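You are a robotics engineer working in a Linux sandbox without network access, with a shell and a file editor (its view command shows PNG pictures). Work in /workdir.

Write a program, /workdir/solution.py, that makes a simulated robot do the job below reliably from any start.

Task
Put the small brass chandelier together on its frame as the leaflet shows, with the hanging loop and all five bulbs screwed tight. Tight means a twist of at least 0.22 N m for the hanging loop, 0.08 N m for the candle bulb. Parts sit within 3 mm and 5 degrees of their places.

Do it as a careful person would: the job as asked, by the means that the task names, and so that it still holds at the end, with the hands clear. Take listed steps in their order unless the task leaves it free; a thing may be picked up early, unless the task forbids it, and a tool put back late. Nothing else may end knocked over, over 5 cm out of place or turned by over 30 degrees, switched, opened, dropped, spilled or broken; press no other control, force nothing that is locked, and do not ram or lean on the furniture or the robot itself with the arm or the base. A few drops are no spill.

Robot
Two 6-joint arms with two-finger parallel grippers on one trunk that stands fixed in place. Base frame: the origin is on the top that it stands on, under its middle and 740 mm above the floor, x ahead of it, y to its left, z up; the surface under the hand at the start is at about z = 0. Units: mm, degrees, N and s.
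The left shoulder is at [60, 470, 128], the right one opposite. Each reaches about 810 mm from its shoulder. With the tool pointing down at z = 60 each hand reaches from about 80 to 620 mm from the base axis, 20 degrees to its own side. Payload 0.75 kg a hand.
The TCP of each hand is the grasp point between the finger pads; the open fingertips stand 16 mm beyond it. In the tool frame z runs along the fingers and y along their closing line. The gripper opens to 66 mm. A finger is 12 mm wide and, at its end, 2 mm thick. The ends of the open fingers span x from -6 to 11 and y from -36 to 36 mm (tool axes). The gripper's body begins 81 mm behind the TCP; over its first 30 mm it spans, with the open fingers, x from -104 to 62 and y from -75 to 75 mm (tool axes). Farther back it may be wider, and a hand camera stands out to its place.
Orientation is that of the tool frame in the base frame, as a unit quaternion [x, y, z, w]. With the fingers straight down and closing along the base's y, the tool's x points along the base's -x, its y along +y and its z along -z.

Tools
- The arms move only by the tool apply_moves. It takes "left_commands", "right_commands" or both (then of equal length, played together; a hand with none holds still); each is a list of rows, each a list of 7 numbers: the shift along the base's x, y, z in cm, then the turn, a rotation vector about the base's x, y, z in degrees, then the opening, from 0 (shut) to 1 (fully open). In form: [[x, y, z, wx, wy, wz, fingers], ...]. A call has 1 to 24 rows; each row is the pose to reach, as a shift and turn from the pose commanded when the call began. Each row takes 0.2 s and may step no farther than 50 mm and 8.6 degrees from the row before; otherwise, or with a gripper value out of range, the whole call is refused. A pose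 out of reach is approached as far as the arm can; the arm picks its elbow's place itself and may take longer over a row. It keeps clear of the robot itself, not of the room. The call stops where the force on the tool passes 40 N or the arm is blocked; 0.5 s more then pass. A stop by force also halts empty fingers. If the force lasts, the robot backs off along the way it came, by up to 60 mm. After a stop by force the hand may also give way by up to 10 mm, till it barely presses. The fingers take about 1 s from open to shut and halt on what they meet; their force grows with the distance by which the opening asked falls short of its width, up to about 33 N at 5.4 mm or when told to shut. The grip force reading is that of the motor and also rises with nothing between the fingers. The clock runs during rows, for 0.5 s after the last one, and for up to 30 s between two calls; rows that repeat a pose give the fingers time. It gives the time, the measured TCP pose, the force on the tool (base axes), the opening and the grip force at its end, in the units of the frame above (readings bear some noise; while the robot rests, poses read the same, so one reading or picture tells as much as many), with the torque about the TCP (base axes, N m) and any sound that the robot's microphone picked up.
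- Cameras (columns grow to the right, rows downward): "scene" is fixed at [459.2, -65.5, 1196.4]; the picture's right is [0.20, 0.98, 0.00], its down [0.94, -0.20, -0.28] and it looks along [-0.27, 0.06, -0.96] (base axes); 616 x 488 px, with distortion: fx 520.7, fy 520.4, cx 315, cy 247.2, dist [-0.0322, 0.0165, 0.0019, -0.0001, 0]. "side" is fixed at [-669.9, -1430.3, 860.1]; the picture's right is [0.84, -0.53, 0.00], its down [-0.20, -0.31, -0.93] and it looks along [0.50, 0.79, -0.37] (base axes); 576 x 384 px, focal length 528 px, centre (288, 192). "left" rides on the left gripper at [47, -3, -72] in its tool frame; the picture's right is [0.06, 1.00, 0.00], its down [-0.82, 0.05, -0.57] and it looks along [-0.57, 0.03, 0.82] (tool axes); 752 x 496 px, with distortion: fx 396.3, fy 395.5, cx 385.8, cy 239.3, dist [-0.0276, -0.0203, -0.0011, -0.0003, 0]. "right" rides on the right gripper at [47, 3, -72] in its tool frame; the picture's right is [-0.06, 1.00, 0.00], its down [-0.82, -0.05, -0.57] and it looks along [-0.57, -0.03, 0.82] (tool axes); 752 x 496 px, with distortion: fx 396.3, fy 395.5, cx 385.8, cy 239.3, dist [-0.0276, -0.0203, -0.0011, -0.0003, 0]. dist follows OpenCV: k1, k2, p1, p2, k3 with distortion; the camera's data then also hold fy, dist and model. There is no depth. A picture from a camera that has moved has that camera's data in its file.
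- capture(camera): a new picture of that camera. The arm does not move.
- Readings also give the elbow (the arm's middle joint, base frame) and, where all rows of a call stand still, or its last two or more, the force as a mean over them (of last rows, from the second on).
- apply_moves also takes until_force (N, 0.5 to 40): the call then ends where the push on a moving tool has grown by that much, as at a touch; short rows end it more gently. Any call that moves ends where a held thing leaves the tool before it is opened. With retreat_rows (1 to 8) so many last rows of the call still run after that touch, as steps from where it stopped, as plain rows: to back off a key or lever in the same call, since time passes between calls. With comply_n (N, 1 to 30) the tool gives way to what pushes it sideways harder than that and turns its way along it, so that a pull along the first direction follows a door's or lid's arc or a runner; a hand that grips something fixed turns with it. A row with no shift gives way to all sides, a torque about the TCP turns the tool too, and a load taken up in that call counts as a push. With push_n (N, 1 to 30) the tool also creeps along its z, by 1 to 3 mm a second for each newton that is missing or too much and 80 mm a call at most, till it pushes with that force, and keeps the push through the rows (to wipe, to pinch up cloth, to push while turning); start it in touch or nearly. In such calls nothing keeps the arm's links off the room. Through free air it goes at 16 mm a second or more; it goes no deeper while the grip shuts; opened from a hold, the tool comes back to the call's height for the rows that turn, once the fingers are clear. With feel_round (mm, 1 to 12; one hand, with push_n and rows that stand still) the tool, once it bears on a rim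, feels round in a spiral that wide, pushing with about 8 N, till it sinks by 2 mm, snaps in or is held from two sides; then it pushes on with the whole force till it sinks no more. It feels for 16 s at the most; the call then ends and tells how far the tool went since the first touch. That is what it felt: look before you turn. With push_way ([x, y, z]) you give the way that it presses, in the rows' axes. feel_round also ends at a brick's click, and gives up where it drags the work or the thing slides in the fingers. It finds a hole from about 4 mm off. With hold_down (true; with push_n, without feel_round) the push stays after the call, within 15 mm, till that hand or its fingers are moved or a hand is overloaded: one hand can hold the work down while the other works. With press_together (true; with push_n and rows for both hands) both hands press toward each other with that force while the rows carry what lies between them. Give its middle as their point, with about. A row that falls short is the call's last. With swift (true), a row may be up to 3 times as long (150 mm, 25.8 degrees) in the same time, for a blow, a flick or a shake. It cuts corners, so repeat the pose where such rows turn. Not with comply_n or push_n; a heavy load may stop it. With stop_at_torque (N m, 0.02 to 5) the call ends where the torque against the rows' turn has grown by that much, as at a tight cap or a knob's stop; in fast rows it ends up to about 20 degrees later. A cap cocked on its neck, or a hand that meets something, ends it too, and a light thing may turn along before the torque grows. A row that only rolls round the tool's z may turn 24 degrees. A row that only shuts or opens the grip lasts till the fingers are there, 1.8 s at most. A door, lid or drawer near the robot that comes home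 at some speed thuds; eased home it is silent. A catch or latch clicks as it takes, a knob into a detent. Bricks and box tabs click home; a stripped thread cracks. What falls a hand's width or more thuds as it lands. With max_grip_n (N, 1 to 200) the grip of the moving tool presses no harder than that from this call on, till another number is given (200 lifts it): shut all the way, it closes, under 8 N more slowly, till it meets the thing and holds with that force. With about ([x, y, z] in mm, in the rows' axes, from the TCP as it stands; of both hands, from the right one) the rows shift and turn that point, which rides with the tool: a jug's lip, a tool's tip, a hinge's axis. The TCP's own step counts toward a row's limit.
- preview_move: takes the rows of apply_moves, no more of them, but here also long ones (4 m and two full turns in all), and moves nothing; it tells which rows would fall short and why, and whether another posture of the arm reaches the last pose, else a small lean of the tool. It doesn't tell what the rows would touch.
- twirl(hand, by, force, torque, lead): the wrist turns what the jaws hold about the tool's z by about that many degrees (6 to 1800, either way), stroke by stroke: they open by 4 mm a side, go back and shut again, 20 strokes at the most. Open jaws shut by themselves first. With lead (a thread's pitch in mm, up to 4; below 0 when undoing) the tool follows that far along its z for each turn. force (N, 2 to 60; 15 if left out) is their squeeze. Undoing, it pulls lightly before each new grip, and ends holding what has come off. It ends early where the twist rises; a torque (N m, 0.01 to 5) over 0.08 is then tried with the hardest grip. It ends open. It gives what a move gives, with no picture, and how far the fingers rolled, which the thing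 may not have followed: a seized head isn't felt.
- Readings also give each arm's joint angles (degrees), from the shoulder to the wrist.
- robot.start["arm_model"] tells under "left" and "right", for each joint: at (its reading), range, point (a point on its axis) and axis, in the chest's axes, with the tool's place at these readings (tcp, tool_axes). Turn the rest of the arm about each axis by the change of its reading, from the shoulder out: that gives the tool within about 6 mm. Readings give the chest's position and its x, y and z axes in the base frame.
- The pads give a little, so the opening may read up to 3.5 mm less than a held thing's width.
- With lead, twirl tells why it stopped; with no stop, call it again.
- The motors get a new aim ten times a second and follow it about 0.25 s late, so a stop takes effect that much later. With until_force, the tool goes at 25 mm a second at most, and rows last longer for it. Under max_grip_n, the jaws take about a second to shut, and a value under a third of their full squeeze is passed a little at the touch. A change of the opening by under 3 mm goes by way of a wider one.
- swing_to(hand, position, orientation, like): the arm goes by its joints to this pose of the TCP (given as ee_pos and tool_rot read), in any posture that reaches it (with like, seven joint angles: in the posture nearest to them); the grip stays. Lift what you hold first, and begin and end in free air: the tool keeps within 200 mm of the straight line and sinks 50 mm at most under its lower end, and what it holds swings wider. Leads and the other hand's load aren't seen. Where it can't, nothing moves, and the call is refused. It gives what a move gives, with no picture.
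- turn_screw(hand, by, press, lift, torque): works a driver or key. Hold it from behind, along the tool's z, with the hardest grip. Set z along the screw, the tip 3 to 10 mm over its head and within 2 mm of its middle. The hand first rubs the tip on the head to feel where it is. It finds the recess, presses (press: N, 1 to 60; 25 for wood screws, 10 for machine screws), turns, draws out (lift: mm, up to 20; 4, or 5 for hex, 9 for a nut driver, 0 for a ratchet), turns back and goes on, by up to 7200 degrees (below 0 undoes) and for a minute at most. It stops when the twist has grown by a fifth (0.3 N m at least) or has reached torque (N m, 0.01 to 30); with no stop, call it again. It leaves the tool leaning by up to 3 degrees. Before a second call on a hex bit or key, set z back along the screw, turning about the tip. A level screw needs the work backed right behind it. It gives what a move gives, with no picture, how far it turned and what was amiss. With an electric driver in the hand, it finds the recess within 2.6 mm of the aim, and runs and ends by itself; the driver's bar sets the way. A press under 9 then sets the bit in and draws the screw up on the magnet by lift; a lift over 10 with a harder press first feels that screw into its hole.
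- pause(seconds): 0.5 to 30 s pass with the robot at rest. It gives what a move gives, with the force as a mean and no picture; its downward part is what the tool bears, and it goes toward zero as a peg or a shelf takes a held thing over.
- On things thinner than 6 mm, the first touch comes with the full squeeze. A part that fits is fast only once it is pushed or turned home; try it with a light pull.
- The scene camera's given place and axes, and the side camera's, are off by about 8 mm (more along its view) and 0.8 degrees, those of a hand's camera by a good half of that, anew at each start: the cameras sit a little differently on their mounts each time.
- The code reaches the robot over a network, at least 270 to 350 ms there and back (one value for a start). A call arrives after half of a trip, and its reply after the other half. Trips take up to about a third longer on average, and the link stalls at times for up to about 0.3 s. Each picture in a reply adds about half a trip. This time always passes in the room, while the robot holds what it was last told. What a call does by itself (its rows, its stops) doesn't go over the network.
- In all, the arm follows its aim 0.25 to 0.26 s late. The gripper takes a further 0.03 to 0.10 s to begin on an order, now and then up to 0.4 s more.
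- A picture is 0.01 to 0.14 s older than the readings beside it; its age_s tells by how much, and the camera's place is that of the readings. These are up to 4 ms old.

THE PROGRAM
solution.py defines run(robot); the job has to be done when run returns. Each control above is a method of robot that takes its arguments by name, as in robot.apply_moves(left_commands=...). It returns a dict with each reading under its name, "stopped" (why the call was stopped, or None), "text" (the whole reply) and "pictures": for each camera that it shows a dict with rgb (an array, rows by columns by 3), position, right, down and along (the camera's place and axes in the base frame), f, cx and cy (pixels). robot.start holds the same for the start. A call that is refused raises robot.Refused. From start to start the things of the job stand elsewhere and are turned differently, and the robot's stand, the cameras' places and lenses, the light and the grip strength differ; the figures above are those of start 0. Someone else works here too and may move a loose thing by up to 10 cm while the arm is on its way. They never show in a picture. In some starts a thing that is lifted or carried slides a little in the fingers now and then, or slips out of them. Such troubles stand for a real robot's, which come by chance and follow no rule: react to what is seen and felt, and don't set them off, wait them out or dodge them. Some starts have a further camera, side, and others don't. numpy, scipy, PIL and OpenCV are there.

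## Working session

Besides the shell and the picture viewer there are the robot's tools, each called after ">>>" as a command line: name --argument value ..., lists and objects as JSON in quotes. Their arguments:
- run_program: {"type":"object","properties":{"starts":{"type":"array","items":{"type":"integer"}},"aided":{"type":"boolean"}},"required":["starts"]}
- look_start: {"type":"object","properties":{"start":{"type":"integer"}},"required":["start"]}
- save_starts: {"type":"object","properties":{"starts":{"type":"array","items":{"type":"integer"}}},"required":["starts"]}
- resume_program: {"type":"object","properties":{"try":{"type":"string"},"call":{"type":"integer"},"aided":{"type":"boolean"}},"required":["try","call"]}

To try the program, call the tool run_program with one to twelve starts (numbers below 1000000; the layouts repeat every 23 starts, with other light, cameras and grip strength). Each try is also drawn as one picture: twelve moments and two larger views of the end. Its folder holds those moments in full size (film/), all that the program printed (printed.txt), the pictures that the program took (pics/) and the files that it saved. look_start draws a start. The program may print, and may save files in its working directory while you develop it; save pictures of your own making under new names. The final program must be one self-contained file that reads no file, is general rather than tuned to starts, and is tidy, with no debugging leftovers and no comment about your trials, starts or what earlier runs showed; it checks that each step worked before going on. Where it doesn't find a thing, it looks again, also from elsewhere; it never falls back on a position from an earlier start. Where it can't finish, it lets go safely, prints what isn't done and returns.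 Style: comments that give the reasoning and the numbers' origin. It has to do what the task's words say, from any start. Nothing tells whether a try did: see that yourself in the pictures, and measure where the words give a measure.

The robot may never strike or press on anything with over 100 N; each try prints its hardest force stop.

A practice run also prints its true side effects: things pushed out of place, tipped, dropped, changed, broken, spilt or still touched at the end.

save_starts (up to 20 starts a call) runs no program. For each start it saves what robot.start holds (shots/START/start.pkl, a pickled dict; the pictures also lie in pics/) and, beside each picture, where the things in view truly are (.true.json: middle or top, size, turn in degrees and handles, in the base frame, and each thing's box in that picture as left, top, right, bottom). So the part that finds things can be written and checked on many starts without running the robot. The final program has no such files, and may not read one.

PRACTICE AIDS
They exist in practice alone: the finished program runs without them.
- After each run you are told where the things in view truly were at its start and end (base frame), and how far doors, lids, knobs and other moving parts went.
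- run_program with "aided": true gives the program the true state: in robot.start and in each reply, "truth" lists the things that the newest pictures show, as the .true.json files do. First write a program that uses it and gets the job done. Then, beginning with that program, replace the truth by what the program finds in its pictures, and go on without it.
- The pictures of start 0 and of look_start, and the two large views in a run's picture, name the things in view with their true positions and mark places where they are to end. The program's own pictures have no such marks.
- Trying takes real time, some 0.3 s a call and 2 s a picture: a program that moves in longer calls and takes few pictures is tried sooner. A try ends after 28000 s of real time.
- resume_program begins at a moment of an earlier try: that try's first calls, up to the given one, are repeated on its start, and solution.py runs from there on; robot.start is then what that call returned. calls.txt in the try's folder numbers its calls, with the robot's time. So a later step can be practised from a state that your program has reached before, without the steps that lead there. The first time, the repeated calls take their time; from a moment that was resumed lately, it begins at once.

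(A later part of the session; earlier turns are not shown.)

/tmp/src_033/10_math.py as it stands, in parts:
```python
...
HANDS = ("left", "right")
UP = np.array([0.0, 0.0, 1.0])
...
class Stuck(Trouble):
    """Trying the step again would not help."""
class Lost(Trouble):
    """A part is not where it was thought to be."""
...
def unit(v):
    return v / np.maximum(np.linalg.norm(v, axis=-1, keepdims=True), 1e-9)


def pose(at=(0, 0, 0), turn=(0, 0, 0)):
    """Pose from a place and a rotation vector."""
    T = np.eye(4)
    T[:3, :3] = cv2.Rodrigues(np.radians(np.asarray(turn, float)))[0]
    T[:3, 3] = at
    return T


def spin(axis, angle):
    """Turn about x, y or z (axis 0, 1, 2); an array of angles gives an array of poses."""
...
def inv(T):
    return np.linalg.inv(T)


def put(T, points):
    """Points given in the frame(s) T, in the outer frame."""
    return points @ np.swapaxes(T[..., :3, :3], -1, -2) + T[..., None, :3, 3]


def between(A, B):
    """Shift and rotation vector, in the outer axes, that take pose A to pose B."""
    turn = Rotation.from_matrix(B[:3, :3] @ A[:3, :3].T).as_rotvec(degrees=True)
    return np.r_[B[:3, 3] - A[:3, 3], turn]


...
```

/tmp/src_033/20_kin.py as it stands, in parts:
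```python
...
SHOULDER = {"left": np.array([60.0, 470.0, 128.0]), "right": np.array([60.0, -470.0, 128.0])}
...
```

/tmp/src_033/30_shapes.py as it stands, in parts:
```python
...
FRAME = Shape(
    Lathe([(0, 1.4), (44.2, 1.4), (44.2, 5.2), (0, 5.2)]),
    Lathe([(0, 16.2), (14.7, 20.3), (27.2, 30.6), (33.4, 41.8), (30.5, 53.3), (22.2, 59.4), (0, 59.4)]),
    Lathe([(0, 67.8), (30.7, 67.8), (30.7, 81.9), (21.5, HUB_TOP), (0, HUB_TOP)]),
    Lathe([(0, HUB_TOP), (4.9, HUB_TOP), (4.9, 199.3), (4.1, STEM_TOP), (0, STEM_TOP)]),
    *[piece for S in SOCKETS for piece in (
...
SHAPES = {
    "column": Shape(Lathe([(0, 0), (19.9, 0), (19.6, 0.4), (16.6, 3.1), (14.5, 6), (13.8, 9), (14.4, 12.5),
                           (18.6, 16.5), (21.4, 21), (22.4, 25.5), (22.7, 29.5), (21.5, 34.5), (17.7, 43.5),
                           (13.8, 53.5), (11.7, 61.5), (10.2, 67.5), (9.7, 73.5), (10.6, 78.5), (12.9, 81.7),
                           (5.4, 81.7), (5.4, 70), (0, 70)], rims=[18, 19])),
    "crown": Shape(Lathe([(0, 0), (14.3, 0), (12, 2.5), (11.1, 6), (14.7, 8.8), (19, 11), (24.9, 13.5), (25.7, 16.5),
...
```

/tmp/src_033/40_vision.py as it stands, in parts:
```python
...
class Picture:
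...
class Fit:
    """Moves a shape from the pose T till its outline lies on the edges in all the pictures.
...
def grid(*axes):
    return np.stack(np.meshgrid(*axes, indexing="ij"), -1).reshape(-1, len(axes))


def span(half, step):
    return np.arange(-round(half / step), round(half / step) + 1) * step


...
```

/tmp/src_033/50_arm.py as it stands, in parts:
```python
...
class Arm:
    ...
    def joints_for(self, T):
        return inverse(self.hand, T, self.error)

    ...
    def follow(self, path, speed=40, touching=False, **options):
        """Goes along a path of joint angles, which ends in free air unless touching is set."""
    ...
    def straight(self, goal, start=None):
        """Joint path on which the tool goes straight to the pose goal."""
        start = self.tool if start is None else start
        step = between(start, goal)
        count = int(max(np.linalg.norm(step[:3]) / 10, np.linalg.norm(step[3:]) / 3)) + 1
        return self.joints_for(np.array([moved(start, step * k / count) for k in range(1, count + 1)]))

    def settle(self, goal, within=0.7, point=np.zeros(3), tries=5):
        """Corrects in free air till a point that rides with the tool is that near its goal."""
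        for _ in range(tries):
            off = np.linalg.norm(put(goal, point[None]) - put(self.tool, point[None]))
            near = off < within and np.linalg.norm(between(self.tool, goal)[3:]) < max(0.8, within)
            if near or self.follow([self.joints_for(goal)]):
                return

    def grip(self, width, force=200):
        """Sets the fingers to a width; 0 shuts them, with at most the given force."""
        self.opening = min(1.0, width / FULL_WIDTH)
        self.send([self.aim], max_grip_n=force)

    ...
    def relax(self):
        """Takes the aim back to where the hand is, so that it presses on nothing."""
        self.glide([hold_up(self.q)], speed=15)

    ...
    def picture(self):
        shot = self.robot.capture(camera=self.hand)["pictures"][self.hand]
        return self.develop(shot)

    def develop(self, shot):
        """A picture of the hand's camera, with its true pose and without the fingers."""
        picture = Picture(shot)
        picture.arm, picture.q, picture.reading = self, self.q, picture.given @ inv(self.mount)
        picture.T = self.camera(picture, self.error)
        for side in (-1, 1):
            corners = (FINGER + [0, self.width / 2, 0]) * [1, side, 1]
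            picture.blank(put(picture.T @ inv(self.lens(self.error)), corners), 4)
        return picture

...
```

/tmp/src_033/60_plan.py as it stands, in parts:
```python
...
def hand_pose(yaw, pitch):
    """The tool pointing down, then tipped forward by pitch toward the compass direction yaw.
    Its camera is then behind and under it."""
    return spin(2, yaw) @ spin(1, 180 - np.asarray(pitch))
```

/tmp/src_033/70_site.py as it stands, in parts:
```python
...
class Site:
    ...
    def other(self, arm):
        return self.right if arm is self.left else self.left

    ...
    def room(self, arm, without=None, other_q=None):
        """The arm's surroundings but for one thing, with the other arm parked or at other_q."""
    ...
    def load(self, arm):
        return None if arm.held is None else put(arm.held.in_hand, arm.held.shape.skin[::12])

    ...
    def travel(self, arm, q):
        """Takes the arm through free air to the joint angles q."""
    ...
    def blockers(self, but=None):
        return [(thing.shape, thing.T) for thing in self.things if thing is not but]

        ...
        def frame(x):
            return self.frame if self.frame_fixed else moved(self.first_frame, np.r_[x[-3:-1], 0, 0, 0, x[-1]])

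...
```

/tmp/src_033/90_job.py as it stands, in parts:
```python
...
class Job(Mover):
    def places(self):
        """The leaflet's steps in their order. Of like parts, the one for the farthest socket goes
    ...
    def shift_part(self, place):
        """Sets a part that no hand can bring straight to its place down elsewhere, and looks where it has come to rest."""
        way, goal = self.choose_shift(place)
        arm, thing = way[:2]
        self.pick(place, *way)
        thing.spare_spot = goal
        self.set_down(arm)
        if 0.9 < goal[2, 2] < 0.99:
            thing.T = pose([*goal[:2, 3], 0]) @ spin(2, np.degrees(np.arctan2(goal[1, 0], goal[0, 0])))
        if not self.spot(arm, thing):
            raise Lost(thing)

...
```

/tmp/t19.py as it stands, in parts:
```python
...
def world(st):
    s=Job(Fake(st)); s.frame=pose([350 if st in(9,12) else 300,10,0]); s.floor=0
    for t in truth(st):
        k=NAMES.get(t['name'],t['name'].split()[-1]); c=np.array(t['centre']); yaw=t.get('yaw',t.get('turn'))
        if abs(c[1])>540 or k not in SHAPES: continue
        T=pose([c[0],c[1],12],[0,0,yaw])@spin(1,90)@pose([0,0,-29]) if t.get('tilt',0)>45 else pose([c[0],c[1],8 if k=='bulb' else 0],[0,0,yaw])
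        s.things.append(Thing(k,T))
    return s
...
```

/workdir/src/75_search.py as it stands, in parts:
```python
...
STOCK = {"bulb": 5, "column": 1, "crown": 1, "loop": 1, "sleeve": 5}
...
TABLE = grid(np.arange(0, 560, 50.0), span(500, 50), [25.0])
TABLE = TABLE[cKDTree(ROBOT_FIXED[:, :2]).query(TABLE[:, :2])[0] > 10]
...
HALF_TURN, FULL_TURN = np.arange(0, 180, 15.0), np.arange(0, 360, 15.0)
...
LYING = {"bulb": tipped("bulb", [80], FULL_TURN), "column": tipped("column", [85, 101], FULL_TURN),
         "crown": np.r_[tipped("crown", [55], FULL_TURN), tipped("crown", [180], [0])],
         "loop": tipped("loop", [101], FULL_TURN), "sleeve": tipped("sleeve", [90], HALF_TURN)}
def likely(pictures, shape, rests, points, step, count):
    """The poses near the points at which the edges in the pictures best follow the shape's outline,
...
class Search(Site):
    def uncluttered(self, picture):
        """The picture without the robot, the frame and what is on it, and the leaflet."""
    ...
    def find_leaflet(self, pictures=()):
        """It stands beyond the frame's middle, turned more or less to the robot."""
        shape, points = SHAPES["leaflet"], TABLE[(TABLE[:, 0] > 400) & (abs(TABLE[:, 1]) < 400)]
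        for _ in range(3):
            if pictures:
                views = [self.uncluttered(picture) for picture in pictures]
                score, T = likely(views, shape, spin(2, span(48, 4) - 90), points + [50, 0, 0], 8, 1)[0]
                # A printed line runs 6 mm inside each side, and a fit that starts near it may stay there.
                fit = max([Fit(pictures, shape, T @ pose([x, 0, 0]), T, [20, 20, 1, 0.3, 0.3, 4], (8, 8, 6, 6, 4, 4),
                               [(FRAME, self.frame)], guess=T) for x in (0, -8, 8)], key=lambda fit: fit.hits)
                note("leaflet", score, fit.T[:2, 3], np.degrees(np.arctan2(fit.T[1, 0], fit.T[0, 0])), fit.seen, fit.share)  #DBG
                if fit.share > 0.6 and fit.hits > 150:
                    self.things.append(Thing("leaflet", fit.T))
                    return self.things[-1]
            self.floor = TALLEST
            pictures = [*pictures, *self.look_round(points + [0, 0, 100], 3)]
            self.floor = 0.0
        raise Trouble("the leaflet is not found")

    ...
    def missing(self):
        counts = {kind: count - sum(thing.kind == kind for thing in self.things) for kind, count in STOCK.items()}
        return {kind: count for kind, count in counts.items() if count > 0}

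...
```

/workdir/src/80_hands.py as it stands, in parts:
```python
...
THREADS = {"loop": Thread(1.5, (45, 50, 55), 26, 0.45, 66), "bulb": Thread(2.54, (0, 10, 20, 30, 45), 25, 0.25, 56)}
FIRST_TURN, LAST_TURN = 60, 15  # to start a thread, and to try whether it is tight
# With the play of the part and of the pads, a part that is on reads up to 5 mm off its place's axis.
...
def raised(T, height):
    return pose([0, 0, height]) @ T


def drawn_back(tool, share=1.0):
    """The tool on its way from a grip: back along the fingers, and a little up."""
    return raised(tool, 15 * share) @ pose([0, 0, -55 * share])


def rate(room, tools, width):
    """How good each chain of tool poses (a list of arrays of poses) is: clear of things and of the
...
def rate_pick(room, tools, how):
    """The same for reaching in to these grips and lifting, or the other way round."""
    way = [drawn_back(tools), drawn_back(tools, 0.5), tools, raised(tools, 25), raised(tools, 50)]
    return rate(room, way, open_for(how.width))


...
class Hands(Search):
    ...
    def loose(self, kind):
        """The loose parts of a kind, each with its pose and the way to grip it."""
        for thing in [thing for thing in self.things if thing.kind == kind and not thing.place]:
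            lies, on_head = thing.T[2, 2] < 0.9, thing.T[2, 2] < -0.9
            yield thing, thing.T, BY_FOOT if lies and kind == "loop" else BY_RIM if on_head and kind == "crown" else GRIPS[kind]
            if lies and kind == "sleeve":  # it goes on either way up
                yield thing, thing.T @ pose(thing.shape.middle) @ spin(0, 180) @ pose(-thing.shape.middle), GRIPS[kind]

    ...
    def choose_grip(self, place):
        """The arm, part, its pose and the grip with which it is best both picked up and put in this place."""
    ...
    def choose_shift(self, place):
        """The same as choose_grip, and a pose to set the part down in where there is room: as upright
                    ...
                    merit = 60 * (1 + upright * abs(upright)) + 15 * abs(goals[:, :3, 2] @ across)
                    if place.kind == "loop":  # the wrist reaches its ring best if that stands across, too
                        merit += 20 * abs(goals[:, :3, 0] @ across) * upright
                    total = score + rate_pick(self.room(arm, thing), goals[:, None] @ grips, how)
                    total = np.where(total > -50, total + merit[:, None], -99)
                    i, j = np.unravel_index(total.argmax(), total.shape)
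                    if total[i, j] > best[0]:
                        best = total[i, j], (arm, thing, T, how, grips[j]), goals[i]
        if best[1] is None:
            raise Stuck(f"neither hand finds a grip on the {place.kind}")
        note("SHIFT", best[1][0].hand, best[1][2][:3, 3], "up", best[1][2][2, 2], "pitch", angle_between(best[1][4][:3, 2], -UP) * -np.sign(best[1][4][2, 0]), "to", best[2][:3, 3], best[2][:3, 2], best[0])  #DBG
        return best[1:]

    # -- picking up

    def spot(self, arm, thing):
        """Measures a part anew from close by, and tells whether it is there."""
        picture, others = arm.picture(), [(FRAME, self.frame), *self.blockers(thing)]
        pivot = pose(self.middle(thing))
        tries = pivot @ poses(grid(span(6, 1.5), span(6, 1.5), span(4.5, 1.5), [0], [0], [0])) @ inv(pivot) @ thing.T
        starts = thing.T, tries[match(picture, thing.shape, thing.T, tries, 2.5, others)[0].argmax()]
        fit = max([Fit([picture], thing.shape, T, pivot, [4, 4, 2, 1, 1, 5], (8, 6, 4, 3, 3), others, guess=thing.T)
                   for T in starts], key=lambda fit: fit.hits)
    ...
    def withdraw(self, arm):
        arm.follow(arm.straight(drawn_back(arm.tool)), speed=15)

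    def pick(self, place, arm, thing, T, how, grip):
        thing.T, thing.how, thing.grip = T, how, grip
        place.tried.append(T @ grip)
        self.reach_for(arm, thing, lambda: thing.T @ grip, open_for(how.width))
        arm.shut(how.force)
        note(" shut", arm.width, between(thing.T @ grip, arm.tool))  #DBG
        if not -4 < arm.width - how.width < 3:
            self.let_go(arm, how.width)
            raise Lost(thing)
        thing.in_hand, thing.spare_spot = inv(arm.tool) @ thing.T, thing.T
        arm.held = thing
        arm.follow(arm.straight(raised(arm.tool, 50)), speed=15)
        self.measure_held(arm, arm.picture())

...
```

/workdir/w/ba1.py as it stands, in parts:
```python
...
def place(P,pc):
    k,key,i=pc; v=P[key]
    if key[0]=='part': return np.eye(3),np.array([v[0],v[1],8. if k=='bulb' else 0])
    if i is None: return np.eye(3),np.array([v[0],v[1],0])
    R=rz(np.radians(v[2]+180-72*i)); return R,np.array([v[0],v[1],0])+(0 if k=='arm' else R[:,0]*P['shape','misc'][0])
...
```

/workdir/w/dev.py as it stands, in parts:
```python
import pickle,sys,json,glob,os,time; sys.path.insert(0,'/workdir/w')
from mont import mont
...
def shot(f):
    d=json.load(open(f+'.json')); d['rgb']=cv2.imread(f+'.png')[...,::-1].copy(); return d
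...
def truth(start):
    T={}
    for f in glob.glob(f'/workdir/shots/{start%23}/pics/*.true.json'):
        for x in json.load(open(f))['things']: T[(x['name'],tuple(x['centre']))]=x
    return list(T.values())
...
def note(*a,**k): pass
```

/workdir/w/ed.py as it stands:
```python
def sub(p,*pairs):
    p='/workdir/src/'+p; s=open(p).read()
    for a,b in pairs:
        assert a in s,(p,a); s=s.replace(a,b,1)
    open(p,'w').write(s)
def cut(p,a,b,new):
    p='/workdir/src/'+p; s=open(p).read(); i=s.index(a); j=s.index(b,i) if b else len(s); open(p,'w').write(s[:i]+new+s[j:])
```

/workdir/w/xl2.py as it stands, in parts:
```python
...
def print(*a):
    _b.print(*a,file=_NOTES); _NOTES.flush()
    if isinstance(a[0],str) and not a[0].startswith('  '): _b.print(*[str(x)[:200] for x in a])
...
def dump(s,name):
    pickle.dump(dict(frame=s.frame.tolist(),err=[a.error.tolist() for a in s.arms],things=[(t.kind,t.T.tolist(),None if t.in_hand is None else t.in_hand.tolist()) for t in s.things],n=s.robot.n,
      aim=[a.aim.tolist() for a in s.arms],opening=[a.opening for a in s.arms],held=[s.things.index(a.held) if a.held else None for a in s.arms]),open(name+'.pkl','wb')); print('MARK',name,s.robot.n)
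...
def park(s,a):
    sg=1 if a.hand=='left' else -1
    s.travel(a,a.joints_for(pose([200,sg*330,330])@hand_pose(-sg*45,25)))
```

View /tmp/a.png

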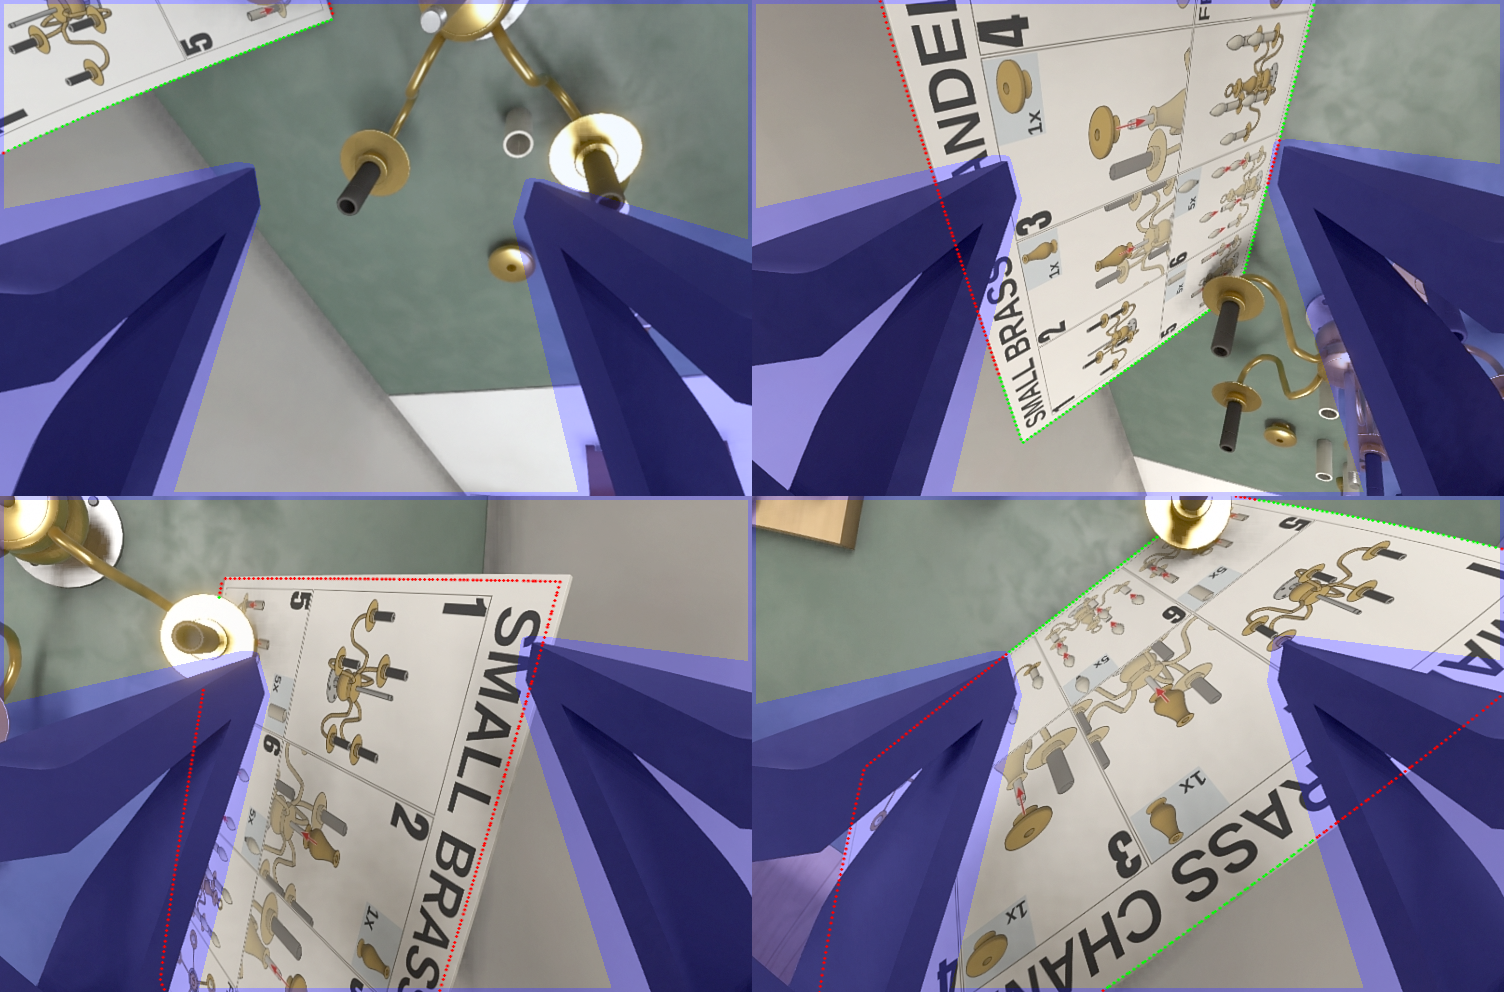

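```bash
cd /workdir; export OMP_NUM_THREADS=1; cp -r src /tmp/src_036; python3 - <<'E'
import sys; sys.path.insert(0,'w')
from ed import *
sub('50_arm.py',("picture.arm, picture.q, picture.reading = self, self.q, picture.given @ inv(self.mount)","picture.arm, picture.q, picture.reading = self, self.q, self.reading"))
E
cat > /tmp/t31.py <<'E'
import sys; sys.path.insert(0,'/workdir/w')
from dev import *
for fn in sys.argv[1:]:
  for D in pickle.load(open(fn,'rb')):
    if D['tag']!='leaflet': continue
    st=int(fn.split('start')[1][:-4]); P=[]
    for p in D['pics']:
        s=shot(p['file'][:-4]); q=Picture(s); q.T=p['T']; q.free=p['free'].astype(np.float32); q.robot=p['robot']; P.append(q)
    sh=SHAPES['leaflet']; oth=[(FRAME,D['frame'])]
    S=Search.__new__(Search); S.frame=D['frame']; S.things=[]
    views=[S.uncluttered(p) for p in P]; points=TABLE[(TABLE[:, 0] > 400) & (abs(TABLE[:, 1]) < 400)]
    L=likely(views, sh, spin(2, span(48, 4) - 90), points + [50, 0, 0], 8, 4)
    tr=[t for t in truth(st) if t['name']=='leaflet'][0]; c=np.array(tr['centre'][:2])+D['frame'][:2,3]-[350 if st%23 in(9,12) else 300,10]
    out=[]
    for k,(sc,T) in enumerate(L):
        fits=[Fit(P,sh,T@pose([d,0,0]),T,[20,20,1,.3,.3,4],(8,8,6,6,4,4),oth,guess=T) for d in (0,-8,8)]
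        f=max(fits,key=lambda f:f.hits)
        each=[Fit([p],sh,f.T,p.T,[2,2,2,.4,.4,.4],(8,6,4),oth) for p in P]
        s2=sum(e.hits for e in each)/max(1,sum(e.seen for e in each))
        out.append(f"| {sc:.2f} {f.share:.2f} {s2:.2f} {f.hits} d{np.linalg.norm(f.T[:2,3]-c):.0f}")
    print(fn[8:-4],len(P),*out,flush=True)
E
python3 /tmp/t31.py /tmp/ds_03*.pkl
```

```text
031_start12 11 | 0.31 0.93 0.91 511 d1 | 0.21 0.79 0.77 278 d108 | 0.20 0.75 0.73 253 d210 | 0.15 0.20 0.20 127 d128
031_start15 11 | 0.37 0.90 0.92 931 d3 | 0.22 0.78 0.80 539 d112 | 0.19 0.55 0.55 558 d75 | 0.19 0.76 0.78 315 d211
031_start3 11 | 0.25 0.82 0.94 467 d3 | 0.16 0.63 0.80 170 d105 | 0.12 0.40 0.44 271 d106 | 0.11 0.39 0.44 239 d175
031_start4 11 | 0.25 0.89 0.95 439 d1 | 0.19 0.76 0.80 312 d110 | 0.13 0.45 0.45 314 d104 | 0.11 0.36 0.38 284 d210
032_start10 11 | 0.30 0.87 0.91 688 d3 | 0.21 0.74 0.76 502 d113 | 0.16 0.49 0.51 438 d104 | 0.16 0.56 0.56 275 d193
032_start11 11 | 0.33 0.93 0.96 678 d2 | 0.22 0.81 0.86 422 d107 | 0.18 0.52 0.51 444 d111 | 0.16 0.66 0.68 265 d189
032_start13 11 | 0.32 0.88 0.94 676 d1 | 0.17 0.72 0.77 471 d111 | 0.15 0.48 0.49 414 d69 | 0.15 0.37 0.38 140 d190
032_start5 11 | 0.29 0.87 0.90 542 d2 | 0.22 0.72 0.76 345 d112 | 0.16 0.43 0.44 328 d90 | 0.14 0.57 0.64 210 d192
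032_start6 11 | 0.32 0.91 0.97 669 d1 | 0.23 0.79 0.79 358 d110 | 0.16 0.32 0.35 296 d211 | 0.16 0.47 0.48 482 d108
033_start14 11 | 0.30 0.94 0.96 741 d2 | 0.22 0.75 0.76 446 d109 | 0.19 0.69 0.75 263 d210 | 0.17 0.60 0.61 439 d106
033_start16 11 | 0.31 0.97 0.98 417 d2 | 0.19 0.77 0.81 327 d107 | 0.17 0.80 0.81 228 d207 | 0.15 0.51 0.51 296 d68
033_start17 11 | 0.31 0.92 0.95 829 d2 | 0.22 0.73 0.77 514 d109 | 0.18 0.60 0.65 548 d106 | 0.18 0.69 0.71 394 d210
033_start18 11 | 0.27 0.84 0.89 533 d2 | 0.22 0.72 0.77 326 d107 | 0.14 0.41 0.44 352 d109 | 0.11 0.21 0.23 165 d66
033_start8 11 | 0.31 0.93 0.98 691 d1 | 0.21 0.77 0.80 402 d110 | 0.19 0.71 0.75 289 d208 | 0.14 0.41 0.45 391 d152
034_start111 11 | 0.25 0.76 0.89 452 d4 | 0.18 0.66 0.69 245 d108 | 0.16 0.46 0.59 123 d184 | 0.12 0.39 0.44 259 d69
034_start111 17 | 0.28 0.88 0.96 1183 d4 | 0.24 0.72 0.78 666 d107 | 0.20 0.55 0.64 360 d188 | 0.15 0.51 0.53 787 d110
036_start7007 11 | 0.30 0.88 0.98 738 d3 | 0.18 0.73 0.79 383 d112 | 0.16 0.39 0.45 397 d74 | 0.15 0.65 0.75 194 d210
036_start7007 6 | 0.17 0.58 0.91 352 d20 | 0.11 0.41 0.45 273 d105 | 0.10 0.58 0.74 223 d120 | 0.09 0.28 0.38 224 d414
```

```bash
cd /workdir; export OMP_NUM_THREADS=1; python3 - <<'E'
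import sys; sys.path.insert(0,'w')
from ed import *
sub('75_search.py',('''                note("leaflet", score, fit.T[:2, 3], np.degrees(np.arctan2(fit.T[1, 0], fit.T[0, 0])), fit.seen, fit.share)  #DBG
                if fit.share > 0.6 and fit.hits > 150:
''','''                # A camera that sees little of the frame may be some millimetres from where it is thought to be.
                checks = [Fit([picture], shape, fit.T, picture.T, [2, 2, 2, 0.4, 0.4, 0.4], (8, 6, 4), others)
                          for picture in pictures]
                note("leaflet", score, fit.T[:2, 3], np.degrees(np.arctan2(fit.T[1, 0], fit.T[0, 0])), fit.seen, fit.share, sum(check.hits for check in checks) / max(1, sum(check.seen for check in checks)))  #DBG
                if sum(check.hits for check in checks) > max(150, 0.75 * sum(check.seen for check in checks)):
'''),('''                fit = max([Fit(pictures, shape, T @ pose([x, 0, 0]), T, [20, 20, 1, 0.3, 0.3, 4], (8, 8, 6, 6, 4, 4),
                               [(FRAME, self.frame)], guess=T) for x in (0, -8, 8)], key=lambda fit: fit.hits)
''','''                fit = max([Fit(pictures, shape, T @ pose([x, 0, 0]), T, [20, 20, 1, 0.3, 0.3, 4], (8, 8, 6, 6, 4, 4),
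                               others, guess=T) for x in (0, -8, 8)], key=lambda fit: fit.hits)
'''),('''(abs(TABLE[:, 1]) < 400)]
        for _ in range(3):
''','''(abs(TABLE[:, 1]) < 400)]
        others = [(FRAME, self.frame), *self.blockers()]
        for _ in range(3):
'''))
E
tail -40 runs/036_start7001/notes.txt | cut -c1-220; cat /tmp/t19.py; cat w/fake.py; cat w/dev.py
```

```text
58 found sleeve [207.  271.5  28.6] up 1.0 score 0.53 231 0.77 
58 holder [ 311.9 -242.7   -0.6] 757 0.99 
58 leaflet off [0. 0. 0. 0. 0. 0.] 37.73 
58 GRIP column left [261.  144.6  -0.5] up 1.0 pitch 35.0 depth 6.0 score 41.2 
61  spot [-0.1  0.  -0.3 -0.1  0.2  0. ] 221 0.94 [k0] est-truth [ 1.1  3.6 -1. ] tilt 0
63  spot [-0.3 -0.1  0.2  0.  -0.  -0. ] 228 0.86 [k1] est-truth [ 0.8  3.4 -0.8] tilt 0
67  shut 43.0 [ 0.3 -0.8  0.5  0.3  0.1 -0. ] 
69  held [-1.  -0.2  0.1 -0.2 -0.9] 180 0.96 est tilt 0.82 [k2] est-truth [ 1.7  2.9 -0.9] tilt 1
71  held [ 0.2  0.  -0.  -0.1 -0. ] 182 0.91 est tilt 0.37 [k3] est-truth [ 2.5  4.  -1.4] tilt 0
71  local [ 0.1 -0.1 -0.1 -0.  -0.1  0.1] 104 0.97 [k4]
73    over [ 0.6 -0.1  4.2] tilt [ 0.  -0.6] F [ 1.8 -3.9 -0.8] w 42.9 
74    down [ 0.1  0.4 -8.3] tilt [-0.2 -0.2] F [ 3.9 -4.5 -0.6] w 42.9 
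75    home [   0.8    0.8 -113.1] tilt [-0.7  0.8] F [ 1.7 -1.5  0.9] w 42.6 
79  spot [-0.1  0.1 -1.3 -0.   0.1 -0. ] 164 0.97 [k5] est-truth [ 2.4  4.4 -1.1] tilt 0
79 DONE column [ -0.1   0.1  -1.3  -0.    0.  -44.8] 
79 GRIP crown left [473.5 246.2  -0.2] up 1.0 pitch 35.0 depth 6.0 score 35.39 
82  spot [-0.1  0.2  0.1 -0.7 -0.1 -0. ] 125 0.93 [k6] est-truth [ 0.4  5.6 -0.5] tilt 0
84  spot [ 0.   0.3 -0.4  0.7  0.   0. ] 180 0.88 [k7] est-truth [ 0.4  5.7 -0.8] tilt 0
89  shut 48.8 [-0.3 -0.4 -0.9  0.1 -0.1 -0.1] 
91  held [ 3.4  0.6 -1.4 -2.9 -0.4] 153 0.76 est tilt 2.6 [k8] est-truth [ 0.2  5.8 -0.5] tilt 4
93  held [-0.1  0.  -0.  -0.8 -0.2] 153 0.9 est tilt 1.24 [k9] est-truth [ 2.6  4.6 -0.8] tilt 2
93  local [ 0.  -0.2 -0.1  0.   0.   0. ] 212 0.94 [k10]
95    over [-0.1 -0.7  8.2] tilt [-0.1  0.3] F [ 1.  -1.3 -0.5] w 48.8 
96    down [  1.5   0.9 -12.3] tilt [ 0.1 -0.2] F [ 2.4 -2.7  2.4] w 48.8 
97    home [  1.9   0.7 -34.8] tilt [0.1 0.1] F [ 1.8 -2.   5.8] w 48.0 
101  spot [-0.3  0.2 -0.3 -0.1  0.1  0. ] 122 0.88 [k11] est-truth [ 2.2  4.5 -0.7] tilt 0
101 DONE crown [ -0.3   0.2  -0.3  -0.1   0.  -22.1] 
101 GRIP hanging loop left [264.3 460.5  -0.2] up 1.0 pitch 35.0 depth -10.0 score 39.02 
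104  spot [ 0.2  0.2 -0.7 -0.   0.   1.4] 112 0.9 [k12] est-truth [-1.4  3.7 -1.6] tilt 0
106  spot [ 0.1  0.3  0.5 -0.3 -0.3  0.2] 206 0.82 [k13] est-truth [-1.5  4.1 -1.1] tilt 0
111  shut 5.7 [ 0.6  1.4  0.9  0.  -0.   0.1] 
hanging loop: the loop is not where it was
  STOP 113 stopped in row 1 (left hand): the held thing left the tool; the commanded pose is now the measured one
hanging loop: the left arm was stopped: stopped in row 1 (left hand): the held thing left the tool; the commanded pose is now the measured one
147 gone sleeve [211.3 430.9  -0. ] 173 0.24 
147 found sleeve [186.8 415.9  28.7] up 1.0 score 0.44 142 0.85 
147   not sleeve [193.  451.   28.7] up 1.0 score 0.36 121 0.47 
147 found loop [202.7 448.2   7.5] up -0.2 score 0.48 195 0.89 
Stopped: neither hand finds a grip on the loop. Not done: hanging loop, sleeve 1, sleeve 2, sleeve 3, sleeve 4, sleeve 5, bulb 1, bulb 2, bulb 3, bulb 4, bulb 5
cpu 351 calls 147
import sys; sys.path.insert(0,'/workdir/w')
from fake import *
import dev; dev.note=lambda *a,**k: print('  ',*[round(x,2) if isinstance(x,float) else x for x in a]) if V else None
V=int(os.environ.get('V',1))
def world(st):
    s=Job(Fake(st)); s.frame=pose([350 if st in(9,12) else 300,10,0]); s.floor=0
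    for t in truth(st):
        k=NAMES.get(t['name'],t['name'].split()[-1]); c=np.array(t['centre']); yaw=t.get('yaw',t.get('turn'))
        if abs(c[1])>540 or k not in SHAPES: continue
        T=pose([c[0],c[1],12],[0,0,yaw])@spin(1,90)@pose([0,0,-29]) if t.get('tilt',0)>45 else pose([c[0],c[1],8 if k=='bulb' else 0],[0,0,yaw])
        s.things.append(Thing(k,T))
    return s
if __name__=='__main__':
  rng=np.random.default_rng(int(os.environ.get('SEED',1)))
  for idx in map(int,sys.argv[2:]):
    for i in range(int(sys.argv[1])):
        st=rng.integers(23); s=world(st); PL=s.places(); pl=PL[idx]
        if s.missing(): continue
        for p in PL[:idx]:
            t=next(t for t in s.things if t.kind==p.kind and not t.place); t.place=p; t.T=p.seat
        def pick(place,arm,thing,T,how,grip): thing.T=T; s.th=thing
        def pb(arm):
            T=s.th.spare_spot; s.th.T=T
            if s.th.kind=='crown' and 0<T[2,2]<.5: s.th.T=pose([*T[:2,3],0])@max(LYING['crown'],key=lambda U:U[:3,2]@T[:3,2])
        s.pick=pick; s.set_down=pb; s.spot=lambda *a:True
        mine=[t for t in s.things if t.kind==pl.kind and not t.place]; th=mine[0]; T0=th.T
        for t in mine[1:]: s.things.remove(t)
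        while 1:
            xy=T0[:2,3]+rng.normal(size=2)*60; L=(STANDING if os.environ.get('ST') else LYING)[pl.kind]; th.T=pose([*xy,0])@L[-1 if os.environ.get('UP') else rng.integers(len(L))]
            if s.room(s.left,th).tree.query(put(th.T,th.shape.skin[::10]))[0].min()>3: break
        print(st,pl.kind,xy.round(),end=' ' if not V else '\n'); t0=time.time()
        try:
            for k in range(4):
                if s.choose_grip(pl): print('   ok',k,round(time.time()-t0)); break
                s.shift_part(pl)
            else: print('   !!!! loops')
        except Trouble as e: print('   !!!!',e)
# kinematic stand-in for the robot, to catch plain bugs offline
from dev import *
class Fake:
    class Refused(Exception): pass
    def __init__(s,start):
        s.start=pickle.load(open(f'/workdir/shots/{start}/start.pkl','rb')); s.r={k:v for k,v in s.start.items() if k!='pictures'}
        s.T={h:read_pose(h,s.r) for h in HANDS}; s.mount={h:inv(s.T[h])@camera_pose(s.start['pictures'][h]) for h in HANDS}; s.n=0; s.rows=0; s.q={h:inverse(h,s.T[h]) for h in HANDS}; s.r['text']='time'
    def apply_moves(s,**kw):
        s.n+=1; s.r=dict(s.r)
        for h in HANDS:
            if h+'_commands' in kw:
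                rows=np.array(kw[h+'_commands']); assert 1<=len(rows)<=24; s.rows+=len(rows)
                P=[s.T[h]]+[moved(s.T[h],r[:6]*[10,10,10,1,1,1]) for r in rows]
                for a,b in zip(P,P[1:]):
                    d=between(a,b); assert np.linalg.norm(d[:3])<50 and np.linalg.norm(d[3:])<8.6,d
                for U in P: a=inverse(h,U); s.q[h]=np.clip(s.q[h],a-PLAY*1.1,a+PLAY*1.1)
                s.T[h]=P[-1]; T=forward(h,s.q[h]); q=s.q[h]*([-1,1,1,-1,1,-1] if h=='left' else 1)
                s.r[h+'_ee_pos']=T[:3,3]; s.r[h+'_tool_rot']=Rotation.from_matrix(T[:3,:3]).as_quat(); s.r[h+'_joint angles']=np.insert(q,2,0); s.r[h+'_grip_width']=rows[-1,6]*66
        return s.r
    def pause(s,seconds): return s.r
    def capture(s,camera):
        p=dict(s.start['pictures'][camera])
        if camera in HANDS:
            C=forward(camera,s.q[camera])@s.mount[camera]; p.update(position=C[:3,3],right=C[:3,0],down=C[:3,1],along=C[:3,2])
        return dict(pictures={camera:p},text='')
import pickle,sys,json,glob,os,time; sys.path.insert(0,'/workdir/w')
from mont import mont
for _f in sorted(glob.glob('/workdir/src/[0-9]*.py')): exec(compile(open(_f).read(),_f,'exec'))
np.set_printoptions(precision=2,suppress=True,linewidth=220)
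def shot(f):
    d=json.load(open(f+'.json')); d['rgb']=cv2.imread(f+'.png')[...,::-1].copy(); return d
def draw(pic,rgb,items,s=1,gamma=.7,others=()):
    im=(255*(rgb[...,::-1]/255)**gamma).astype(np.uint8); im[pic.free<.5]=(im[pic.free<.5]*[1,.8,.8]+[50,0,0]).clip(0,255)
    im=cv2.resize(im,None,fx=s,fy=s,interpolation=cv2.INTER_CUBIC)
    for shape,T in items:
        X,t=pic.outline(shape,T,others,4)
        if not len(X): continue
        u,n=pic.crossing(X,t); k=(abs(u-300).max(1)<500); u=u[k]; n=n[k]
        if not len(u): continue
        d,st=pic.edges(u,n,3)
        for p,dd,ss in zip(u,d,st): cv2.circle(im,tuple(np.round(((p+.5)*s-.5)*16).astype(int)),14,(0,255,0) if abs(dd)<1.2 and ss>3 else (0,0,255),-1,cv2.LINE_AA,4)
    return im
def truth(start):
    T={}
    for f in glob.glob(f'/workdir/shots/{start%23}/pics/*.true.json'):
        for x in json.load(open(f))['things']: T[(x['name'],tuple(x['centre']))]=x
    return list(T.values())
NAMES={'brass column':'column','brass crown':'crown','candle sleeve':'sleeve','candle bulb':'bulb','hanging loop':'loop'}
def note(*a,**k): pass
```

View /workdir/runs/036_start7001/film.png

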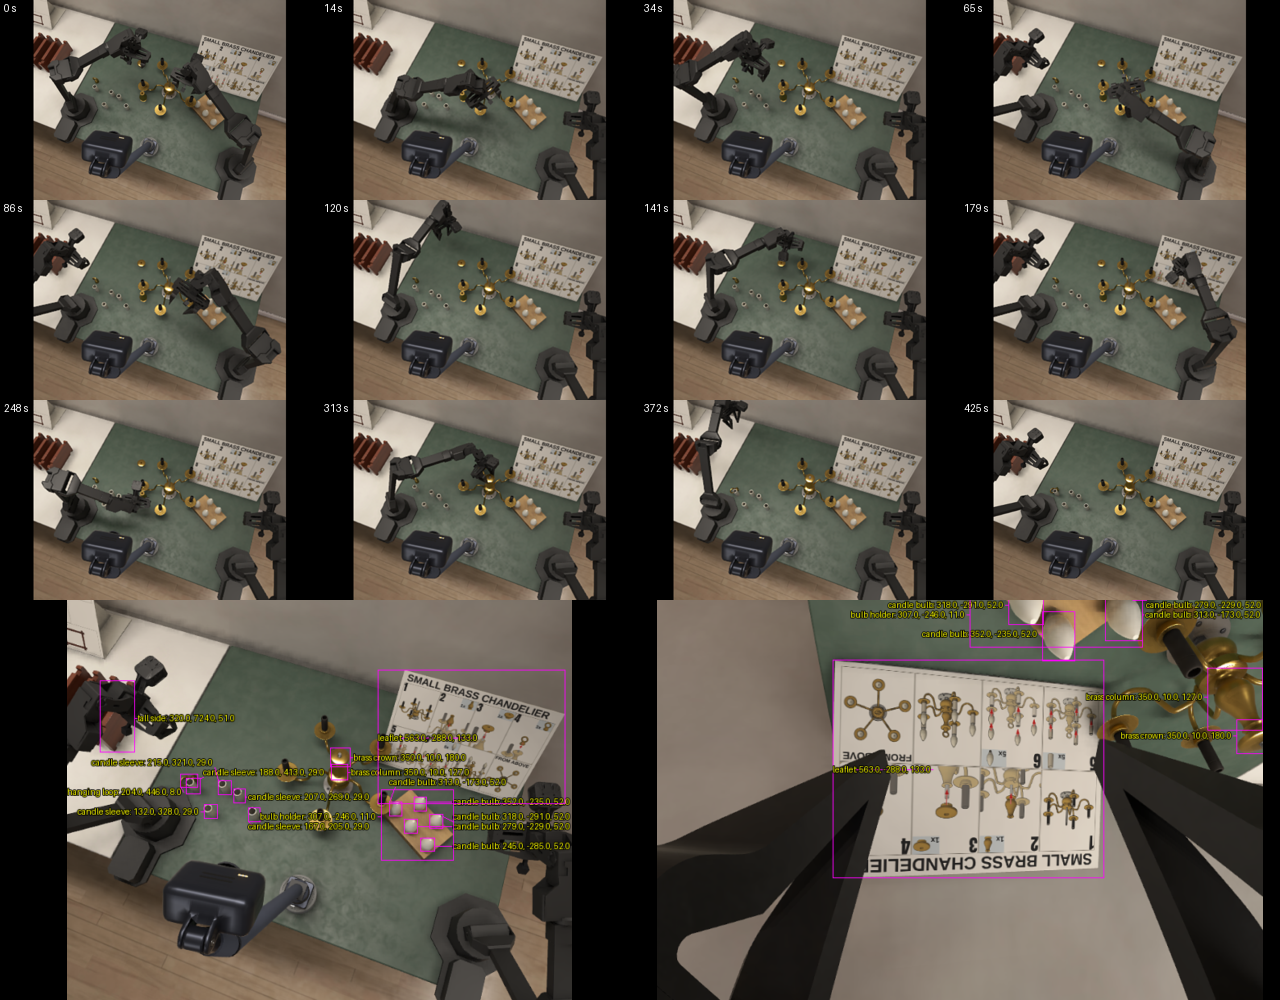

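```bash
cd /workdir; export OMP_NUM_THREADS=1; cat > /tmp/t40.py <<'E'
import sys; sys.path.insert(0,'/workdir/w'); sys.path.insert(0,'/tmp')
os_=__import__('os'); os_.environ['V']='0'
from t19 import *
rng=np.random.default_rng(int(os.environ.get('SEED',1))); bad=[]
for idx in map(int,sys.argv[2:]):
    n=0
    for i in range(int(sys.argv[1])):
        st=rng.integers(23); s=world(st); PL=s.places(); pl=PL[idx]
        if s.missing(): continue
        for p in PL[:idx]:
            t=next(t for t in s.things if t.kind==p.kind and not t.place); t.place=p; t.T=p.seat
        mine=[t for t in s.things if t.kind==pl.kind and not t.place]; th=mine[0]; T0=th.T
        for t in mine[1:]: s.things.remove(t)
        while 1:
            a=rng.uniform(0,7); xy=T0[:2,3]+rng.uniform(30,95)*np.array([np.cos(a),np.sin(a)]); L=LYING[pl.kind]; th.T=pose([*xy,0])@L[rng.integers(len(L))]
            if s.room(s.left,th).tree.query(put(th.T,th.shape.skin[::10]))[0].min()>3: break
        def ok():
            pl.tried=[]
            if s.choose_grip(pl): return 'grip'
            try: s.choose_shift(pl); return 'shift'
            except Stuck: return None
        r=ok(); n+=1
        if r is None:
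            allt=list(s.things); bad.append((st,idx,th.T))
            s.things=[t for t in allt if t is th or t.place or t.kind not in STOCK]
            print(st,pl.kind,xy.round(),'d foot',round(min(np.linalg.norm(xy-SHOULDER[h][:2]) for h in HANDS)),'d frame',round(np.linalg.norm(xy-s.frame[:2,3])),'without loose:',ok(),flush=True)
    print(pl.kind,n,flush=True)
pickle.dump(bad,open(f'/tmp/bad_{os.environ.get("SEED",1)}.pkl','wb'))
E
(SEED=1 timeout 560 python3 /tmp/t40.py 60 2 0 > /tmp/o1.txt 2>&1 &) ; SEED=2 timeout 560 python3 /tmp/t40.py 60 1 7 > /tmp/o2.txt 2>&1; sleep 5; cat /tmp/o1.txt /tmp/o2.txt
```

```text
15 loop [279. 390.] d foot 233 d frame 381 without loose: grip
17 loop [209. 433.] d foot 154 d frame 432 without loose: None
loop 60
6 column [234. 119.] d foot 392 d frame 127 without loose: None
18 column [465. 107.] d foot 544 d frame 191 without loose: None
12 column [296. 170.] d foot 382 d frame 169 without loose: None
12 column [305. 192.] d foot 370 d frame 188 without loose: None
13 column [472. 102.] d foot 552 d frame 195 without loose: None
7 column [188. 271.] d foot 236 d frame 285 without loose: grip
13 column [449. 108.] d foot 532 d frame 178 without loose: None
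7 column [226. 201.] d foot 316 d frame 205 without loose: shift
16 column [303. 225.] d foot 345 d frame 215 without loose: grip
column 60
crown 60
11 sleeve [294. 137.] d foot 407 d frame 127 without loose: None
14 sleeve [257. 150.] d foot 376 d frame 146 without loose: None
sleeve 60
```

```bash
cd /workdir; export OMP_NUM_THREADS=1; python3 - <<'E'
import sys; sys.path.insert(0,'w')
from ed import *
sub('80_hands.py',('''        """The loose parts of a kind, each with its pose and the way to grip it."""
        for thing in [thing for thing in self.things if thing.kind == kind and not thing.place]:
''','''        """The loose parts of a kind that the frame leaves free to be lifted, each with its pose and
        the way to grip it."""
        frame = cKDTree(put(self.frame, FRAME.skin))
        for thing in [thing for thing in self.things if thing.kind == kind and not thing.place]:
            lifted = put(thing.T, thing.shape.skin[::5]) + grid([0], [0], np.arange(20, LIFT, 3))[:, None]
            if frame.query(lifted, distance_upper_bound=3)[0].min() < 2:
                continue
'''),('''FIRST_TURN, LAST_TURN = 60, 15''','''LIFT = 50  # takes a part clear of the table or the holder
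FIRST_TURN, LAST_TURN = 60, 15'''),('raised(tools, 25), raised(tools, 50)]','raised(tools, LIFT / 2), raised(tools, LIFT)]'),
('arm.follow(arm.straight(raised(arm.tool, 50)), speed=15)','arm.follow(arm.straight(raised(arm.tool, LIFT)), speed=15)'),
('''        if best[1] is None:
            raise Stuck(f"neither hand finds a grip on the {place.kind}")
        note("SHIFT"''','''        if best[1]: note("SHIFT"'''),
('''    # -- picking up
''','''    def choose_push(self, place):
        """The arm, the part, and the tool's poses before and after a stroke of the shut fingers along
        the table, which takes the part to where it has most room and is well in reach."""
        best = (-50, None)
        hands = hand_pose(*grid(FULL_TURN, span(60, 20)).T) @ pose([0, 0, -16])  # about the fingertips
        for thing in [thing for thing in self.things if thing.kind == place.kind and not thing.place]:
            middle = self.middle(thing)
            skin = put(thing.T, thing.shape.skin[::10])
            for arm in self.arms:
                room, full_room = self.room(arm, thing), self.room(arm)
                for way in spin(2, FULL_TURN)[:, :3, 0]:
                    gaps = room.tree.query(skin + way * np.arange(0, 80, 5)[:, None, None])[0].min(1)
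                    # Fingers that lean over the part would pin it to the table.
                    behind = middle + way * (((skin - middle) @ way).min() - 15)
                    starts = pose([*behind[:2], skin[:, 2].min() + 7]) @ hands[hands[:, :3, 2] @ way > -0.5]
                    starts_score = rate(full_room, [drawn_back(starts), drawn_back(starts, 0.5), starts], 0)
                    for length in (40, 75):
                        if gaps[:length // 5 + 1].min() < min(gaps[0] - 1, 5) or starts_score.max() < 0:
                            continue
                        halves, ends = (pose(way * (length + 10) * share) @ starts for share in (0.5, 1))
                        goal = middle + way * length
                        space = room.tree.query(goal + UP * [[0], [60]])[0].min()
                        reach = abs(np.linalg.norm((goal - SHOULDER[arm.hand])[:2]) - 310)
                        score = np.minimum(starts_score, rate(room, [halves, ends, drawn_back(ends)], 0))
                        score = np.where(score > 0, score + min(space, 100) - 0.1 * reach, -99)
                        if score.max() > best[0]:
                            best = score.max(), (arm, thing, starts[score.argmax()], ends[score.argmax()])
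        if best[1] is None:
            raise Stuck(f"neither hand gets at the {place.kind}")
        note("PUSH", best[1][0].hand, self.middle(best[1][1]), "from", best[1][2][:3, 3], "to", best[1][3][:3, 3], "z", best[1][2][:3, 2], "score", best[0])  #DBG
        return best[1]

    def push(self, arm, thing, start, end):
        self.park(self.other(arm))
        arm.grip(0, 10)
        self.travel(arm, arm.joints_for(drawn_back(start)))
        arm.follow(arm.straight(start), speed=8)
        arm.settle(start, 1.5, tries=3)
        arm.follow(arm.straight(end), speed=4, touching=True, until_force=15)
        note(" pushed", between(end, arm.tool), arm.force)  #DBG
        thing.T = pose(between(start, arm.tool)[:3] * [1, 1, 0]) @ thing.T
        arm.relax()
        self.withdraw(arm)

    # -- picking up
'''))
sub('90_job.py',('''        """Sets a part that no hand can bring straight to its place down elsewhere, and looks where it has come to rest."""
        way, goal = self.choose_shift(place)
''','''        """A part that no hand can bring straight to its place is set down elsewhere, or pushed
        there if no hand can grip it. Then the hand looks where it has come to rest."""
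        way, goal = self.choose_shift(place)
        if way is None:
            arm, thing, *stroke = self.choose_push(place)
            self.push(arm, thing, *stroke)
            raise Lost(thing)
'''))
E
cat > /tmp/t41.py <<'E'
import sys; sys.path.insert(0,'/workdir/w'); sys.path.insert(0,'/tmp')
os_=__import__('os'); os_.environ['V']='0'
from t19 import *
for fn in sys.argv[1:]:
  for st,idx,T in pickle.load(open(fn,'rb')):
        s=world(st); PL=s.places(); pl=PL[idx]
        for p in PL[:idx]:
            t=next(t for t in s.things if t.kind==p.kind and not t.place); t.place=p; t.T=p.seat
        mine=[t for t in s.things if t.kind==pl.kind and not t.place]; th=mine[0]; th.T=T
        for t in mine[1:]: s.things.remove(t)
        print(st,pl.kind,s.middle(th).round(),end=' ')
        for k in range(4):
            if s.choose_grip(pl): print('grip'); break
            if s.choose_shift(pl)[0]: print('shift'); break
            t0=time.time()
            try: arm,_,a,b=s.choose_push(pl)
            except Stuck as e: print('STUCK'); break
            d=(b-a)[:3,3]; th.T=pose(d-10*unit(d))@th.T; print('push',arm.hand,s.middle(th).round(),'z',a[:3,2],round(time.time()-t0,1),end=' ')
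        else: print('LOOPS')
E
python3 /tmp/t41.py /tmp/bad_1.pkl /tmp/bad_2.pkl; python3 - <<'E'
import sys; sys.path.insert(0,'/workdir/w'); sys.path.insert(0,'/tmp')
import os; os.environ['V']='0'
from t19 import *
for st in range(23):
    s=world(st); print(st,{k:(len({id(w[0]) for w in s.loose(k)}),sum(t.kind==k for t in s.things)) for k in STOCK if len({id(w[0]) for w in s.loose(k)})!=sum(t.kind==k for t in s.things)},end='; ')
E
```

```text
15 loop [279. 390.   8.] push left [352. 410.   8.] z [-0.17 -0.62 -0.77] 3.5 grip
17 loop [209. 433.   8.] push left [262. 380.   8.] z [-0.56 -0.32 -0.77] 2.8 grip
6 column [234. 119.  20.] push left [234.  79.  20.] z [ 0.64  0.   -0.77] 3.4 STUCK
18 column [465. 107.  24.] push left [537.  88.  24.] z [-0.   -0.64 -0.77] 3.0 shift
12 column [296. 170.  24.] push left [316. 205.  24.] z [ 0.62 -0.17 -0.77] 3.1 push left [306. 166.  24.] z [-0.3  -0.17 -0.94] 3.9 push left [266. 166.  24.] z [-0.56 -0.32 -0.77] 4.7 push left [331. 203.  24.] z [ 0.64 -0.   -0.77] 3.7 LOOPS
12 column [305. 192.  24.] push left [270. 172.  24.] z [-0.32 -0.56 -0.77] 3.0 push left [343. 192.  24.] z [ 0.62 -0.17 -0.77] 3.8 shift
13 column [472. 102.  24.] push left [545.  83.  24.] z [-0.   -0.64 -0.77] 2.6 shift
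7 column [188. 271.  24.] push left [228. 271.  24.] z [ 0.45  0.45 -0.77] 2.6 grip
13 column [449. 108.  24.] push left [522.  88.  24.] z [-0.   -0.64 -0.77] 2.7 grip
7 column [226. 201.  20.] push left [254. 173.  20.] z [-0.17 -0.3  -0.94] 5.2 push left [226. 201.  20.] z [-0.45 -0.45 -0.77] 4.9 push left [254. 173.  20.] z [-0.17 -0.3  -0.94] 3.3 push left [226. 201.  20.] z [-0.45 -0.45 -0.77] 3.5 LOOPS
16 column [303. 225.  24.] push left [376. 206.  24.] z [ 0.  0. -1.] 3.6 grip
11 sleeve [294. 137.  12.] push left [328. 117.  12.] z [-0.32 -0.56 -0.77] 2.8 grip
14 sleeve [257. 150.  12.] STUCK
0 {'column': (0, 1)}; 1 {'column': (0, 1)}; 2 {}; 3 {}; 4 {}; 5 {'sleeve': (4, 5)}; 6 {'column': (0, 1)}; 7 {}; 8 {}; 9 {'bulb': (4, 5), 'column': (0, 1)}; 10 {}; 11 {}; 12 {}; 13 {'column': (0, 1)}; 14 {}; 15 {'column': (0, 1)}; 16 {}; 17 {}; 18 {}; 19 {}; 20 {}; 21 {}; 22 {'bulb': (4, 5)}; 
```

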